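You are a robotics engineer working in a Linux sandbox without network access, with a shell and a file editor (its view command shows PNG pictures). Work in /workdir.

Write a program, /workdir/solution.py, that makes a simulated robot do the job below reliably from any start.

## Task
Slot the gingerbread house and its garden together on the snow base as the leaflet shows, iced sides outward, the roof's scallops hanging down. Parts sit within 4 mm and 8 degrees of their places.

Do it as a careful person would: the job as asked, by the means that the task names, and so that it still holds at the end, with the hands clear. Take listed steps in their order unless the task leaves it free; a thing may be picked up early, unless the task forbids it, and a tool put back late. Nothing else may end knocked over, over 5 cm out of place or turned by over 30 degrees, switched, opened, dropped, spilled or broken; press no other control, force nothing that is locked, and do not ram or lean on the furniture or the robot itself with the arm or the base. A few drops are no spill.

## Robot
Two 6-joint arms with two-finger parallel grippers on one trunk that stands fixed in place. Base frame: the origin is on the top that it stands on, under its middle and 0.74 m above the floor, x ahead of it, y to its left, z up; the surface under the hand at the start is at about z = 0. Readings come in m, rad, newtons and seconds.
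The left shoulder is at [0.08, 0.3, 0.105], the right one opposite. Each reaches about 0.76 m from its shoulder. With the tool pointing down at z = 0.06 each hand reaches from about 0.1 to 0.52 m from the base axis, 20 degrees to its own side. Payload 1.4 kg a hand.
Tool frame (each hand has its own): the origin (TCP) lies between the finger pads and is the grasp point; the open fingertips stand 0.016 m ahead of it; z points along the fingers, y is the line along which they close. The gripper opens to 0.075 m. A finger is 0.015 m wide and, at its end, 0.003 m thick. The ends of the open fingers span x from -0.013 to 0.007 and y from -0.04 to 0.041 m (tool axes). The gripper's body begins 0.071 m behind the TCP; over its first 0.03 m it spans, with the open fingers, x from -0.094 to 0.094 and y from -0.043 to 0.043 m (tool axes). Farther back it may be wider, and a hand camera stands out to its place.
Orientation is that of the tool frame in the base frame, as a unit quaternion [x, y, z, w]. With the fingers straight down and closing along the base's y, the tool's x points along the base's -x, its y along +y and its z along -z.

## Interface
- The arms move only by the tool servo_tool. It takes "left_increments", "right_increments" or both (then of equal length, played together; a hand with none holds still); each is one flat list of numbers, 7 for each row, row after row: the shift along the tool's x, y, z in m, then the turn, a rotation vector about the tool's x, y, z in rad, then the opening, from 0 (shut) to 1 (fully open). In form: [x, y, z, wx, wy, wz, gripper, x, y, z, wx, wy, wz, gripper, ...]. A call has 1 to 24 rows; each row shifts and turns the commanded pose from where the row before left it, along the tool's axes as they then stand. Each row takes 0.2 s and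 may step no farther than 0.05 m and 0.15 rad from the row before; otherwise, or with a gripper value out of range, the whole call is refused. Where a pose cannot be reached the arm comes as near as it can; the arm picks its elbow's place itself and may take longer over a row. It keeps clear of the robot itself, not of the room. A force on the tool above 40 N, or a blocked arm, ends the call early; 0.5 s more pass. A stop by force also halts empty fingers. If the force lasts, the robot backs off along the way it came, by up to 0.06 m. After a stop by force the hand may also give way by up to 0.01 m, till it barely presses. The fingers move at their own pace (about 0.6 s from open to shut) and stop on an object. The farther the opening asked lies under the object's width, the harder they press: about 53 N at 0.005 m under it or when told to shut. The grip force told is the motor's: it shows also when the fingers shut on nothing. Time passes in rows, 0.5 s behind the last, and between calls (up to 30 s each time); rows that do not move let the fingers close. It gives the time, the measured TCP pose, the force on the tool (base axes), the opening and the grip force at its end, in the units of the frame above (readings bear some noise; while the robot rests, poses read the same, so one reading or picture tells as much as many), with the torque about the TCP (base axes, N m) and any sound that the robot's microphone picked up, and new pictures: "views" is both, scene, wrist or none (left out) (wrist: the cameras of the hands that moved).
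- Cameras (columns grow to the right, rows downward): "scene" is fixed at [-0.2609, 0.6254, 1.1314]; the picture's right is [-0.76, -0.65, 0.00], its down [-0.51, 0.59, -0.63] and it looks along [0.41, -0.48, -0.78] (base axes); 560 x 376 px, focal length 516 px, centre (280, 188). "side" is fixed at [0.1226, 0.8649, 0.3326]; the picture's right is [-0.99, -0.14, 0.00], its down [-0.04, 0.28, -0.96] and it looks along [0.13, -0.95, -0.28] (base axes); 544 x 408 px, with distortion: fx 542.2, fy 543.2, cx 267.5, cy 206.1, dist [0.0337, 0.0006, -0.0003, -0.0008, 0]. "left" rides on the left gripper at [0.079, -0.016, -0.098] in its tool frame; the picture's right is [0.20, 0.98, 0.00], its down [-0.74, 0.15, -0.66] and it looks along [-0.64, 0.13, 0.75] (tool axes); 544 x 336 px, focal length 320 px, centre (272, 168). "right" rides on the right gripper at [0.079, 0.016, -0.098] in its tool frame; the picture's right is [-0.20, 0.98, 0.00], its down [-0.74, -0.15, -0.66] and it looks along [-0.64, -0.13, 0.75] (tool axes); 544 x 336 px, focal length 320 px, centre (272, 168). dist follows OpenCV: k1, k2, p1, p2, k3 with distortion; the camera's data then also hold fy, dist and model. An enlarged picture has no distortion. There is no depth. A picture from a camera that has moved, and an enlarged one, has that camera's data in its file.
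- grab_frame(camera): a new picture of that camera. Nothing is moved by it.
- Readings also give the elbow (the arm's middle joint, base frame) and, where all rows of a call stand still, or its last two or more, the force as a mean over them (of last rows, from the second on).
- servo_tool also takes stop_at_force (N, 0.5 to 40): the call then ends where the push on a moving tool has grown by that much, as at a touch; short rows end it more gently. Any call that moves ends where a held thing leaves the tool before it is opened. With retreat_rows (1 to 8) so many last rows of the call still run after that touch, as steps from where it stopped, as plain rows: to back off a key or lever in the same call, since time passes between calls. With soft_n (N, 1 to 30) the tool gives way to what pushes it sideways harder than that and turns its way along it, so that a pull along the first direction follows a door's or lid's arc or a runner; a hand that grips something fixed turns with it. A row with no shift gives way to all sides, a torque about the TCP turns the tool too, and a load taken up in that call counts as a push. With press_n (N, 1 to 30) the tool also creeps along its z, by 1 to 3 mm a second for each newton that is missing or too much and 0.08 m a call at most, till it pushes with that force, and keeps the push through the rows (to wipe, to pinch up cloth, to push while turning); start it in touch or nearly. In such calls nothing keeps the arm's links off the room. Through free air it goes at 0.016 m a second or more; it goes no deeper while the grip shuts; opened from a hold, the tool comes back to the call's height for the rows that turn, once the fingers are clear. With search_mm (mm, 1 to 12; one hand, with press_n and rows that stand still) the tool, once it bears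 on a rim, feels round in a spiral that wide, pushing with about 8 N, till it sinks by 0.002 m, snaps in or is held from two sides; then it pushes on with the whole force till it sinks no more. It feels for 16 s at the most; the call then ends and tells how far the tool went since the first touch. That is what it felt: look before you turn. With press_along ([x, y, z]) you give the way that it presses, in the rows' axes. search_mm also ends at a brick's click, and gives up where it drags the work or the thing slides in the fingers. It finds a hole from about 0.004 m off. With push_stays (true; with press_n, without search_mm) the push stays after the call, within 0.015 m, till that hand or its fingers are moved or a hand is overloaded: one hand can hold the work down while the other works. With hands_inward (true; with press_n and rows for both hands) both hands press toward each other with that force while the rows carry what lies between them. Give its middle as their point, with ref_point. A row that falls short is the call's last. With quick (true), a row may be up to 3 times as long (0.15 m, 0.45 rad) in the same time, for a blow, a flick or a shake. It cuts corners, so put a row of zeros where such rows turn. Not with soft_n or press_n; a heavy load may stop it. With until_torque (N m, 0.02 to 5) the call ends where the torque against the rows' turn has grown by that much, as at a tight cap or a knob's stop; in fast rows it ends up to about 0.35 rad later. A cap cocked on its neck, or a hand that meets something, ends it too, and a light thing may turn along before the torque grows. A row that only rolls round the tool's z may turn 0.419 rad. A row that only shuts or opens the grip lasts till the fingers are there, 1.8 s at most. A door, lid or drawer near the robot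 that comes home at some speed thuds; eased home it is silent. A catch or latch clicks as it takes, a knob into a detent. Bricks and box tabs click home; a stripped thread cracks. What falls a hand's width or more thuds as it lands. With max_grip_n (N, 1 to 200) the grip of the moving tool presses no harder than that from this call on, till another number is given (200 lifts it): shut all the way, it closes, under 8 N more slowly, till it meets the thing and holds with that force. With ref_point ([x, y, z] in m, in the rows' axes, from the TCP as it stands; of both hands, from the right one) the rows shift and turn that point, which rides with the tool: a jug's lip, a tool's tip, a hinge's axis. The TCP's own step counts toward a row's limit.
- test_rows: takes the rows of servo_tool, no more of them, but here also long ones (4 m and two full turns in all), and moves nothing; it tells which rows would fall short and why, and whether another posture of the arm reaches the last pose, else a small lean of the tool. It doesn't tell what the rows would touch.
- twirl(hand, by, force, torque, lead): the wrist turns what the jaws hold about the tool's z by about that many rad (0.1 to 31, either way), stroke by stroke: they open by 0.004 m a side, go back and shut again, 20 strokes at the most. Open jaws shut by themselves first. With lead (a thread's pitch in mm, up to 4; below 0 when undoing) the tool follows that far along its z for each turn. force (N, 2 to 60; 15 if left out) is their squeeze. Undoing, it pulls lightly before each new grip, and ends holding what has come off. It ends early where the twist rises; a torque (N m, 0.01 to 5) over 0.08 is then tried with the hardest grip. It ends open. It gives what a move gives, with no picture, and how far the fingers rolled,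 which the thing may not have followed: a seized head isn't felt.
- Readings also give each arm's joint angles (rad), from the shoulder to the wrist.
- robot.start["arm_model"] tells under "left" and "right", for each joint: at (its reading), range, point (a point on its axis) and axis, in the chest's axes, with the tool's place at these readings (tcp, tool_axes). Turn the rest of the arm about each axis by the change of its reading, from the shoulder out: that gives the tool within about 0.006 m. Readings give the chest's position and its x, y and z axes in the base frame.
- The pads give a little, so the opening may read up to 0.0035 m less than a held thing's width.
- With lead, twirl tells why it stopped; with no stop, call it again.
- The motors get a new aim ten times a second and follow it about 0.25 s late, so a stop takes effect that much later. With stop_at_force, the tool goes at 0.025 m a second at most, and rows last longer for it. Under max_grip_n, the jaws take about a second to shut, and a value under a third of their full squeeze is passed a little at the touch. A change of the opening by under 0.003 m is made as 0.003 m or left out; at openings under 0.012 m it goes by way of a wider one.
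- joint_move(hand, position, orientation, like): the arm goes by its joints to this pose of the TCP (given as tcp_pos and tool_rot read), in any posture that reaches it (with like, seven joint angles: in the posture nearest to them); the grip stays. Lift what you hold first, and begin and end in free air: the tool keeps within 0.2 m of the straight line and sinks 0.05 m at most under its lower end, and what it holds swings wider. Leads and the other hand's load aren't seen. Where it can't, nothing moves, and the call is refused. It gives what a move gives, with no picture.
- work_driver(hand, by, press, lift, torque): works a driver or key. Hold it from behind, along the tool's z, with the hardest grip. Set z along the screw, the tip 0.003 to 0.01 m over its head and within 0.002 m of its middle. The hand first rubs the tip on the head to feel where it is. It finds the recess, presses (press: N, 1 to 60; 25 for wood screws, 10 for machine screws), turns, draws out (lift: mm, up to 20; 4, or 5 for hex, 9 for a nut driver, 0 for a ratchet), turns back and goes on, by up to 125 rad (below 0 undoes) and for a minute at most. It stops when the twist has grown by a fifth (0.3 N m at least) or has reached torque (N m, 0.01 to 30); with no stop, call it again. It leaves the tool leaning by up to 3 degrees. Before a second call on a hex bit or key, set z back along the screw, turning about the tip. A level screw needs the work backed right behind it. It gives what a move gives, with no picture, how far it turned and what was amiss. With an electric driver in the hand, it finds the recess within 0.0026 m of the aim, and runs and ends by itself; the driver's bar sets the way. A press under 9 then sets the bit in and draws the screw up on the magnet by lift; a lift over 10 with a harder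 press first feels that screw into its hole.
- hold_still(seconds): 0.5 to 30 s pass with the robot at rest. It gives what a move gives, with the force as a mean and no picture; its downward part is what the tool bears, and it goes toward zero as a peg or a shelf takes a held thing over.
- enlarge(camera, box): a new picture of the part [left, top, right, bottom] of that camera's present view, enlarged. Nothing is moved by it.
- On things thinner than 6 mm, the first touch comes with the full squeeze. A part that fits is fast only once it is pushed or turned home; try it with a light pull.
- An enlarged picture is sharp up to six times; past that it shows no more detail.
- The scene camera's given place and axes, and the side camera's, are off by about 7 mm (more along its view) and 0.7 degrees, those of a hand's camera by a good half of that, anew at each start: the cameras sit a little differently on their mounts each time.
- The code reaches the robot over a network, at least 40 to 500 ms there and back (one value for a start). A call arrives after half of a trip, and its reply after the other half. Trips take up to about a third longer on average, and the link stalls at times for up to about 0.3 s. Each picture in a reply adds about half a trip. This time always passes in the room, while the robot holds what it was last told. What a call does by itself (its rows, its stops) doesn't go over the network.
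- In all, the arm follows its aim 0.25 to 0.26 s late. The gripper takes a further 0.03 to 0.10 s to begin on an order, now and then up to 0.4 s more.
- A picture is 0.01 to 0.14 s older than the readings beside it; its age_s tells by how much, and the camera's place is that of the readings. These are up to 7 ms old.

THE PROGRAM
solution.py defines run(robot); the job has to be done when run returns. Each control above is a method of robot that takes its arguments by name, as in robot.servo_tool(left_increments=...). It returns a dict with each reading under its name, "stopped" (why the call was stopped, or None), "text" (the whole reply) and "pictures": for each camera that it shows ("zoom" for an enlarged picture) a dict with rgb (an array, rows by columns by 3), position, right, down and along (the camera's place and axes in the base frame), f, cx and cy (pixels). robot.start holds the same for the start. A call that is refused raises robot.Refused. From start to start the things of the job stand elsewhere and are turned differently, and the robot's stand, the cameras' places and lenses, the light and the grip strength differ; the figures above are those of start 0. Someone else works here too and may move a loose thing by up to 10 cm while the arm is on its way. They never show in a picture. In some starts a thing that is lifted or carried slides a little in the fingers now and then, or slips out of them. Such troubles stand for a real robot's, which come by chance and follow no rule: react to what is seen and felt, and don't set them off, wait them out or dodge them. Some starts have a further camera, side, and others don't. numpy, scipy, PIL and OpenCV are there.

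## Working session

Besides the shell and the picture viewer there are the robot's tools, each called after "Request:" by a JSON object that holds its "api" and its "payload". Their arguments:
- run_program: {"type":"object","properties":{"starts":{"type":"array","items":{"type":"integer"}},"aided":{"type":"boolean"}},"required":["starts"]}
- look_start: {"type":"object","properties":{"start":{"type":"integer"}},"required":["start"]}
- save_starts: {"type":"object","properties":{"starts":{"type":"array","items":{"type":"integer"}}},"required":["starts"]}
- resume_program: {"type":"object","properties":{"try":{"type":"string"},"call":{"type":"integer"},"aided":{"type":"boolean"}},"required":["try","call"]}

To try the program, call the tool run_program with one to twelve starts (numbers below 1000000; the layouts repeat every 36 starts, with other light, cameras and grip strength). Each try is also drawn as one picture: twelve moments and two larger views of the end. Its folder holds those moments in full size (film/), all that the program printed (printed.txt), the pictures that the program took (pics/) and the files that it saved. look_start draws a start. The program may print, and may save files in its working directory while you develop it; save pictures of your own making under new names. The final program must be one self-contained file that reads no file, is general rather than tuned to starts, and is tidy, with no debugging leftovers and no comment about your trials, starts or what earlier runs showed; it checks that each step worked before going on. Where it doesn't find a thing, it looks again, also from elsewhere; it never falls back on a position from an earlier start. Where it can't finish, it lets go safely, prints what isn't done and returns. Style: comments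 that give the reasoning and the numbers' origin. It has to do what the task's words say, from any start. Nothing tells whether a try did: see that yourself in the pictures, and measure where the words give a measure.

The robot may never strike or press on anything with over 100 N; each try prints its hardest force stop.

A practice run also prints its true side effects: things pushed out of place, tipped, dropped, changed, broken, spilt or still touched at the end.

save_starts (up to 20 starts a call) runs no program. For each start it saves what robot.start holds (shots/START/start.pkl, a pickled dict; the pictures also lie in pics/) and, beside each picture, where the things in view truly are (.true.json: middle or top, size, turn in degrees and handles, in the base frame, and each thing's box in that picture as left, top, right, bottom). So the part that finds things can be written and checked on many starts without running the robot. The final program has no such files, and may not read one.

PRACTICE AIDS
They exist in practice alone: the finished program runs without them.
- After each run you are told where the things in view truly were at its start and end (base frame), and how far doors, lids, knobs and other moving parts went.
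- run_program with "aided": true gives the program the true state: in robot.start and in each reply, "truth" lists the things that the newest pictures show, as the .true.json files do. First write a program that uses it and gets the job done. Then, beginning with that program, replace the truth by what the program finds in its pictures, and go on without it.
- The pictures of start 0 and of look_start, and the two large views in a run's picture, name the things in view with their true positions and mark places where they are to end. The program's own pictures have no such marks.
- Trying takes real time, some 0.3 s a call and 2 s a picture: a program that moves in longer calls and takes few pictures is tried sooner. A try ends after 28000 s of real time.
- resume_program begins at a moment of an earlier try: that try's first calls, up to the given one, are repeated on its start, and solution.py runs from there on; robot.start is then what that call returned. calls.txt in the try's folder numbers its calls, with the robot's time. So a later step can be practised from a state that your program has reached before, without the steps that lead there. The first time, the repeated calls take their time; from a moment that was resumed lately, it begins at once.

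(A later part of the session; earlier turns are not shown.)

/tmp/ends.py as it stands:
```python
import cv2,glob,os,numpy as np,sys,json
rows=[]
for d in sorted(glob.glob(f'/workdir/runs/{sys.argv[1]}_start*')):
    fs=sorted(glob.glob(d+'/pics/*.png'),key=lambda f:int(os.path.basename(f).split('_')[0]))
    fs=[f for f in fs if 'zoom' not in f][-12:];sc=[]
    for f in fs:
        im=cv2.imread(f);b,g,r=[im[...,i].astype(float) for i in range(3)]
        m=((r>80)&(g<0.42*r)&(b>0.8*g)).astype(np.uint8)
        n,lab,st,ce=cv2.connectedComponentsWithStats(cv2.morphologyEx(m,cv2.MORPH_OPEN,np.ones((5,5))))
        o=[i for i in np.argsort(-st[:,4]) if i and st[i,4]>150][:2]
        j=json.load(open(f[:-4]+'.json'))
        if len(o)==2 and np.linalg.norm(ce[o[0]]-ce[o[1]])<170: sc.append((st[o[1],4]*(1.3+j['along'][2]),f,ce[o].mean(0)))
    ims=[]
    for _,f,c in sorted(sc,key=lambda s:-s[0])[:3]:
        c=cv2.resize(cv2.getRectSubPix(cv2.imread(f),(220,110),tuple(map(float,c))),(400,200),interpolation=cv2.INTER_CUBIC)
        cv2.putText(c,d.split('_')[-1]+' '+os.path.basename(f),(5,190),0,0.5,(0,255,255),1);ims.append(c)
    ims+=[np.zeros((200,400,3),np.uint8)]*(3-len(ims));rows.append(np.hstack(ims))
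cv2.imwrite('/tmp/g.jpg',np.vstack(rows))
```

Request:
{"api": "run_program", "payload": {"starts": [87125,19223,78998,19033,24939]}}

```text
start 87125: the program ran to its end; ended at 2876 s after 1384 calls; force stops 0; side effects: none; picture: runs/081_start87125/film.png
truly, at the start (base frame, m): gingerbread side wall middle [0.24, 0.25, 0.047], turned -90.0 degrees; gingerbread side wall middle [0.31, 0.25, 0.047], turned -90.0 degrees; gingerbread door gable middle [0.4, -0.2, 0.071], turned -90.0 degrees; gingerbread window gable middle [0.475, -0.2, 0.071], turned -90.0 degrees; gingerbread roof panel middle [0.39, 0.25, 0.045], turned -90.0 degrees; gingerbread roof panel middle [0.465, 0.25, 0.045], turned -90.0 degrees; gingerbread ridge strip middle [0.3, 0.392, 0.026], turned -90.0 degrees; gingerbread chimney middle [0.47, -0.305, 0.027], turned -108.0 degrees; gumdrop middle [0.344, -0.333, 0.02], turned 160.0 degrees; peppermint stick middle [0.385, -0.345, 0.042], turned -90.0 degrees; gingerbread fence middle [0.24, -0.155, 0.03], turned -90.0 degrees; gumdrop middle [0.293, -0.24, 0.02], turned -97.0 degrees; peppermint stick middle [0.455, -0.345, 0.042], turned -90.0 degrees; gingerbread fence middle [0.24, -0.245, 0.03], turned -90.0 degrees; gingerbread fir tree middle [0.32, -0.155, 0.05], turned -90.0 degrees; gingerbread man middle [0.32, -0.24, 0.047], turned -90.0 degrees
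truly, at the end (base frame, m): gingerbread side wall middle [0.394, -0.019, 0.052], turned 0.0 degrees; gingerbread side wall middle [0.395, 0.071, 0.052], turned -180.0 degrees; gingerbread door gable middle [0.342, 0.026, 0.086], turned -90.0 degrees; gingerbread window gable middle [0.446, 0.026, 0.086], turned 90.0 degrees; gingerbread roof panel middle [0.395, 0.067, 0.106], turned 180.0 degrees; gingerbread roof panel middle [0.394, -0.015, 0.106], turned 0.0 degrees; gingerbread ridge strip middle [0.394, 0.026, 0.14], turned -90.0 degrees; gingerbread chimney middle [0.394, 0.027, 0.159], turned -180.0 degrees; gumdrop middle [0.425, 0.027, 0.152], turned 124.0 degrees; peppermint stick middle [0.302, -0.001, 0.047], turned -150.0 degrees; gingerbread fence middle [0.238, -0.036, 0.035], turned -90.0 degrees; gumdrop middle [0.363, 0.026, 0.152], turned -129.0 degrees; peppermint stick middle [0.303, 0.051, 0.047], turned -30.0 degrees; gingerbread fence middle [0.238, 0.084, 0.035], turned -90.0 degrees; gingerbread fir tree middle [0.288, 0.097, 0.055], turned -90.0 degrees; gingerbread man middle [0.288, -0.047, 0.052], turned -90.0 degrees
The house and its garden stand.

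start 19223: the program ran to its end; ended at 2297 s after 1210 calls; force stops 0; side effects: none; picture: runs/081_start19223/film.png
truly, at the start (base frame, m): gingerbread side wall middle [0.24, 0.25, 0.047], turned -90.0 degrees; gingerbread side wall middle [0.31, 0.25, 0.047], turned -90.0 degrees; gingerbread door gable middle [0.4, -0.2, 0.071], turned -90.0 degrees; gingerbread window gable middle [0.475, -0.2, 0.071], turned -90.0 degrees; gingerbread roof panel middle [0.39, 0.25, 0.045], turned -90.0 degrees; gingerbread roof panel middle [0.465, 0.25, 0.045], turned -90.0 degrees; gingerbread ridge strip middle [0.3, 0.392, 0.026], turned -90.0 degrees; gingerbread chimney middle [0.37, -0.149, 0.027], turned -135.0 degrees; gumdrop middle [0.28, -0.381, 0.02], turned -167.0 degrees; peppermint stick middle [0.385, -0.345, 0.042], turned -90.0 degrees; gingerbread fence middle [0.24, -0.155, 0.03], turned -90.0 degrees; gumdrop middle [0.409, -0.39, 0.02], turned -138.0 degrees; peppermint stick middle [0.455, -0.345, 0.042], turned -90.0 degrees; gingerbread fence middle [0.24, -0.245, 0.03], turned -90.0 degrees; gingerbread fir tree middle [0.32, -0.155, 0.05], turned -90.0 degrees; gingerbread man middle [0.32, -0.24, 0.047], turned -90.0 degrees
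truly, at the end (base frame, m): gingerbread side wall middle [0.395, -0.019, 0.052], turned 0.0 degrees; gingerbread side wall middle [0.395, 0.071, 0.052], turned 180.0 degrees; gingerbread door gable middle [0.342, 0.026, 0.086], turned -90.0 degrees; gingerbread window gable middle [0.446, 0.026, 0.086], turned 90.0 degrees; gingerbread roof panel middle [0.394, 0.067, 0.106], turned -180.0 degrees; gingerbread roof panel middle [0.394, -0.015, 0.106], turned 0.0 degrees; gingerbread ridge strip middle [0.395, 0.027, 0.14], turned -90.0 degrees; gingerbread chimney middle [0.395, 0.027, 0.159], turned 91.0 degrees; gumdrop middle [0.426, 0.027, 0.152], turned 164.0 degrees; peppermint stick middle [0.302, 0.051, 0.047], turned -31.0 degrees; gingerbread fence middle [0.237, -0.035, 0.035], turned -90.0 degrees; gumdrop middle [0.364, 0.027, 0.152], turned -108.0 degrees; peppermint stick middle [0.302, -0.001, 0.047], turned -180.0 degrees; gingerbread fence middle [0.237, 0.085, 0.035], turned -90.0 degrees; gingerbread fir tree middle [0.288, 0.096, 0.055], turned -90.0 degrees; gingerbread man middle [0.287, -0.048, 0.052], turned -90.0 degrees
The house and its garden stand.

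start 78998: the program ran to its end; ended at 1912 s after 1175 calls; force stops 0; side effects: none; picture: runs/081_start78998/film.png
truly, at the start (base frame, m): gingerbread side wall middle [0.24, 0.25, 0.047], turned -90.0 degrees; gingerbread side wall middle [0.31, 0.25, 0.047], turned -90.0 degrees; gingerbread door gable middle [0.4, -0.2, 0.071], turned -90.0 degrees; gingerbread window gable middle [0.475, -0.2, 0.071], turned -90.0 degrees; gingerbread roof panel middle [0.39, 0.25, 0.045], turned -90.0 degrees; gingerbread roof panel middle [0.465, 0.25, 0.045], turned -90.0 degrees; gingerbread ridge strip middle [0.3, 0.392, 0.026], turned -90.0 degrees; gingerbread chimney middle [0.177, -0.143, 0.01], turned -9.0 degrees; gumdrop middle [0.282, -0.368, 0.02], turned 0.0 degrees; peppermint stick middle [0.385, -0.345, 0.042], turned -90.0 degrees; gingerbread fence middle [0.24, -0.155, 0.03], turned -90.0 degrees; gumdrop middle [0.441, -0.404, 0.011], turned 103.0 degrees; peppermint stick middle [0.455, -0.345, 0.042], turned -90.0 degrees; gingerbread fence middle [0.24, -0.245, 0.03], turned -90.0 degrees; gingerbread fir tree middle [0.32, -0.155, 0.05], turned -90.0 degrees; gingerbread man middle [0.32, -0.24, 0.047], turned -90.0 degrees
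truly, at the end (base frame, m): gingerbread side wall middle [0.396, -0.019, 0.052], turned 0.0 degrees; gingerbread side wall middle [0.395, 0.071, 0.052], turned -180.0 degrees; gingerbread door gable middle [0.343, 0.026, 0.086], turned -90.0 degrees; gingerbread window gable middle [0.447, 0.026, 0.086], turned 91.0 degrees; gingerbread roof panel middle [0.394, 0.067, 0.106], turned -180.0 degrees; gingerbread roof panel middle [0.395, -0.015, 0.106], turned 0.0 degrees; gingerbread ridge strip middle [0.395, 0.027, 0.14], turned -90.0 degrees; gingerbread chimney middle [0.395, 0.026, 0.159], turned 180.0 degrees; gumdrop middle [0.426, 0.027, 0.152], turned -152.0 degrees; peppermint stick middle [0.302, 0.051, 0.047], turned 0.0 degrees; gingerbread fence middle [0.238, -0.035, 0.035], turned -90.0 degrees; gumdrop middle [0.364, 0.027, 0.152], turned -29.0 degrees; peppermint stick middle [0.302, -0.001, 0.047], turned -176.0 degrees; gingerbread fence middle [0.238, 0.084, 0.035], turned -90.0 degrees; gingerbread fir tree middle [0.287, 0.098, 0.055], turned -90.0 degrees; gingerbread man middle [0.288, -0.048, 0.052], turned -90.0 degrees
The house and its garden stand.

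start 19033: the program ran to its end; ended at 1738 s after 1097 calls; force stops 0; side effects: none; picture: runs/081_start19033/film.png
truly, at the start (base frame, m): gingerbread side wall middle [0.24, 0.2, 0.047], turned -90.0 degrees; gingerbread side wall middle [0.31, 0.2, 0.047], turned -90.0 degrees; gingerbread door gable middle [0.4, -0.25, 0.071], turned -90.0 degrees; gingerbread window gable middle [0.475, -0.25, 0.071], turned -90.0 degrees; gingerbread roof panel middle [0.39, 0.2, 0.045], turned -90.0 degrees; gingerbread roof panel middle [0.465, 0.2, 0.045], turned -90.0 degrees; gingerbread ridge strip middle [0.3, 0.342, 0.026], turned -90.0 degrees; gingerbread chimney middle [0.318, -0.477, 0.01], turned -1.0 degrees; gumdrop middle [0.213, -0.358, 0.02], turned -54.0 degrees; peppermint stick middle [0.385, -0.395, 0.042], turned -90.0 degrees; gingerbread fence middle [0.24, -0.205, 0.03], turned -90.0 degrees; gumdrop middle [0.429, -0.24, 0.02], turned 88.0 degrees; peppermint stick middle [0.455, -0.395, 0.042], turned -90.0 degrees; gingerbread fence middle [0.24, -0.295, 0.03], turned -90.0 degrees; gingerbread fir tree middle [0.32, -0.205, 0.05], turned -90.0 degrees; gingerbread man middle [0.32, -0.29, 0.047], turned -90.0 degrees
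truly, at the end (base frame, m): gingerbread side wall middle [0.395, 0.021, 0.052], turned 180.0 degrees; gingerbread side wall middle [0.395, -0.069, 0.052], turned 0.0 degrees; gingerbread door gable middle [0.343, -0.024, 0.086], turned -90.0 degrees; gingerbread window gable middle [0.447, -0.024, 0.086], turned 90.0 degrees; gingerbread roof panel middle [0.395, 0.017, 0.106], turned 180.0 degrees; gingerbread roof panel middle [0.394, -0.065, 0.106], turned 0.0 degrees; gingerbread ridge strip middle [0.396, -0.023, 0.14], turned -90.0 degrees; gingerbread chimney middle [0.396, -0.023, 0.159], turned -180.0 degrees; gumdrop middle [0.427, -0.023, 0.152], turned -83.0 degrees; peppermint stick middle [0.302, 0.0, 0.047], turned -15.0 degrees; gingerbread fence middle [0.238, 0.035, 0.035], turned -90.0 degrees; gumdrop middle [0.365, -0.023, 0.152], turned 126.0 degrees; peppermint stick middle [0.302, -0.052, 0.047], turned -165.0 degrees; gingerbread fence middle [0.238, -0.085, 0.035], turned -90.0 degrees; gingerbread fir tree middle [0.288, 0.046, 0.055], turned -90.0 degrees; gingerbread man middle [0.288, -0.098, 0.052], turned -90.0 degrees
The house and its garden stand.

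start 24939: the program ran to its end; ended at 2560 s after 1549 calls; force stops 0; side effects: none; picture: runs/081_start24939/film.png
truly, at the start (base frame, m): gingerbread side wall middle [0.24, 0.25, 0.047], turned -90.0 degrees; gingerbread side wall middle [0.31, 0.25, 0.047], turned -90.0 degrees; gingerbread door gable middle [0.4, -0.2, 0.071], turned -90.0 degrees; gingerbread window gable middle [0.475, -0.2, 0.071], turned -90.0 degrees; gingerbread roof panel middle [0.39, 0.25, 0.045], turned -90.0 degrees; gingerbread roof panel middle [0.465, 0.25, 0.045], turned -90.0 degrees; gingerbread ridge strip middle [0.3, 0.392, 0.026], turned -90.0 degrees; gingerbread chimney middle [0.284, -0.227, 0.027], turned -94.0 degrees; gumdrop middle [0.277, -0.353, 0.02], turned -124.0 degrees; peppermint stick middle [0.385, -0.345, 0.042], turned -90.0 degrees; gingerbread fence middle [0.24, -0.155, 0.03], turned -90.0 degrees; gumdrop middle [0.369, -0.201, 0.02], turned -78.0 degrees; peppermint stick middle [0.455, -0.345, 0.042], turned -90.0 degrees; gingerbread fence middle [0.24, -0.245, 0.03], turned -90.0 degrees; gingerbread fir tree middle [0.32, -0.155, 0.05], turned -90.0 degrees; gingerbread man middle [0.32, -0.24, 0.047], turned -90.0 degrees
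truly, at the end (base frame, m): gingerbread side wall middle [0.395, 0.071, 0.052], turned 180.0 degrees; gingerbread side wall middle [0.395, -0.019, 0.052], turned 0.0 degrees; gingerbread door gable middle [0.342, 0.026, 0.086], turned -90.0 degrees; gingerbread window gable middle [0.447, 0.026, 0.086], turned 90.0 degrees; gingerbread roof panel middle [0.395, 0.067, 0.106], turned -180.0 degrees; gingerbread roof panel middle [0.394, -0.015, 0.106], turned 0.0 degrees; gingerbread ridge strip middle [0.396, 0.027, 0.14], turned -90.0 degrees; gingerbread chimney middle [0.395, 0.026, 0.159], turned -90.0 degrees; gumdrop middle [0.426, 0.027, 0.152], turned 89.0 degrees; peppermint stick middle [0.302, 0.05, 0.047], turned -15.0 degrees; gingerbread fence middle [0.238, -0.035, 0.035], turned -90.0 degrees; gumdrop middle [0.365, 0.027, 0.152], turned -153.0 degrees; peppermint stick middle [0.302, -0.001, 0.047], turned 179.0 degrees; gingerbread fence middle [0.238, 0.085, 0.035], turned -90.0 degrees; gingerbread fir tree middle [0.288, 0.097, 0.055], turned -90.0 degrees; gingerbread man middle [0.288, -0.047, 0.052], turned -90.0 degrees
left wall: the part has moved
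right wall: the part has moved
The house and its garden stand.
```

```bash
cd /workdir; python3 /tmp/ends.py 080; cp /tmp/g.jpg /tmp/g80.jpg; python3 /tmp/ends.py 081; cmp solution.py solution_final_v4.py && cmp solution.py runs/081_start24939/solution.py && echo same; grep -n "^import\|^from" solution.py; grep -n -i "open(\|pickle\|truth\|np.load\|imread\|imwrite\|print(" solution.py
```

```text
same
12:from contextlib import contextmanager, suppress
14:import cv2
15:import numpy as np
16:from scipy.sparse.csgraph import dijkstra
17:from scipy.spatial.distance import cdist
18:from scipy.spatial.transform import Rotation as Rot
2283:            print(f'{step}: the {part.name} is not where it should be')
2286:            print(f'{step}: {trouble}')
2295:                    print(f'{place.name}: no part was found that a hand can take there')
2347:    def is_open(self, place):
2358:                if self.is_open(place):
2376:    print('Not done: ' + ', '.join(undone) if undone else 'The house and its garden stand.')
```

View /tmp/g80.jpg

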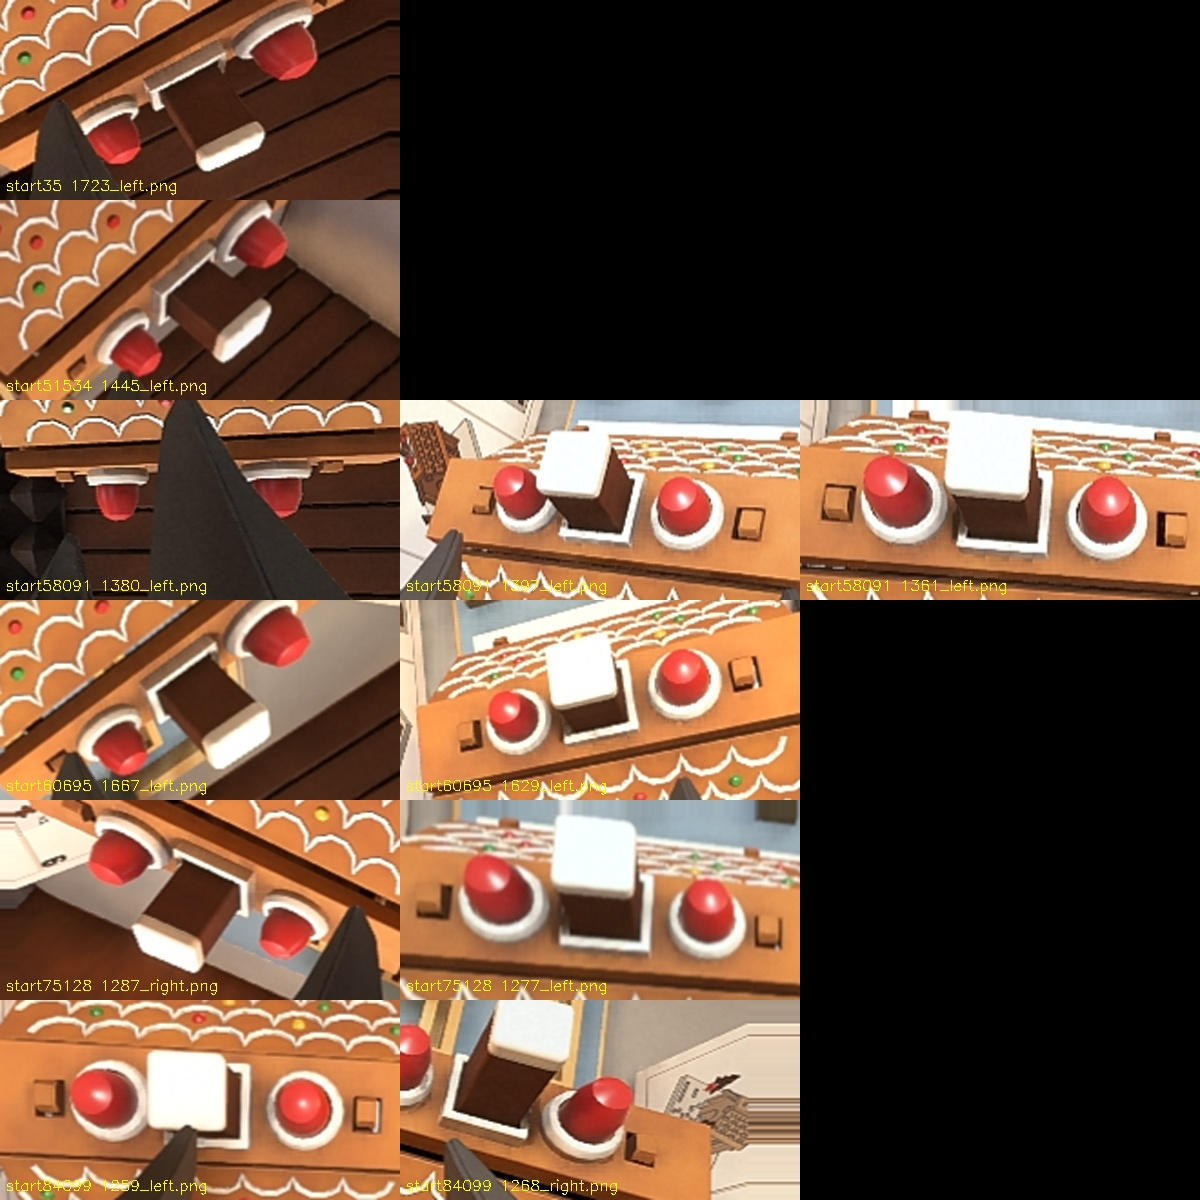

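View /tmp/g.jpg

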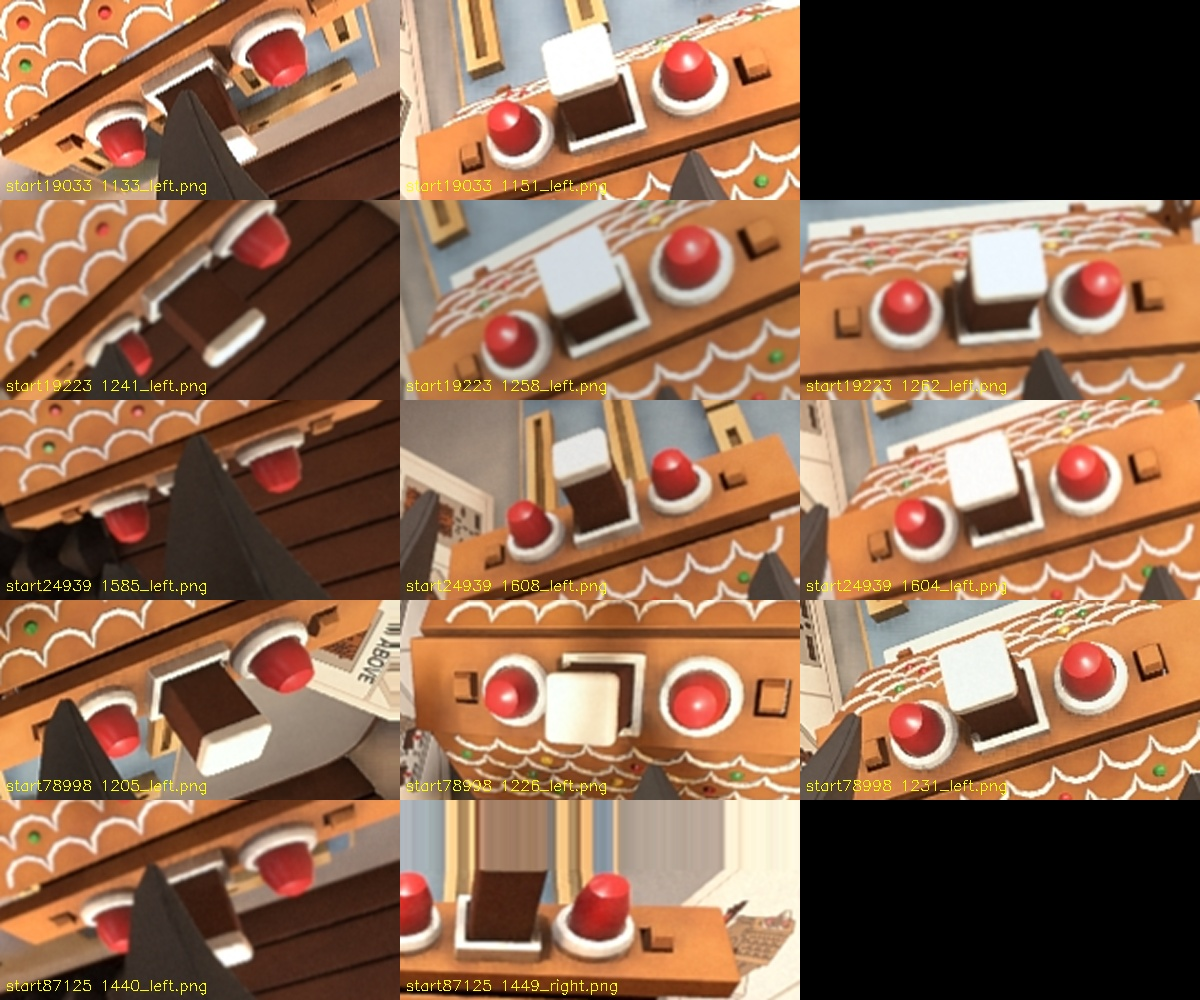

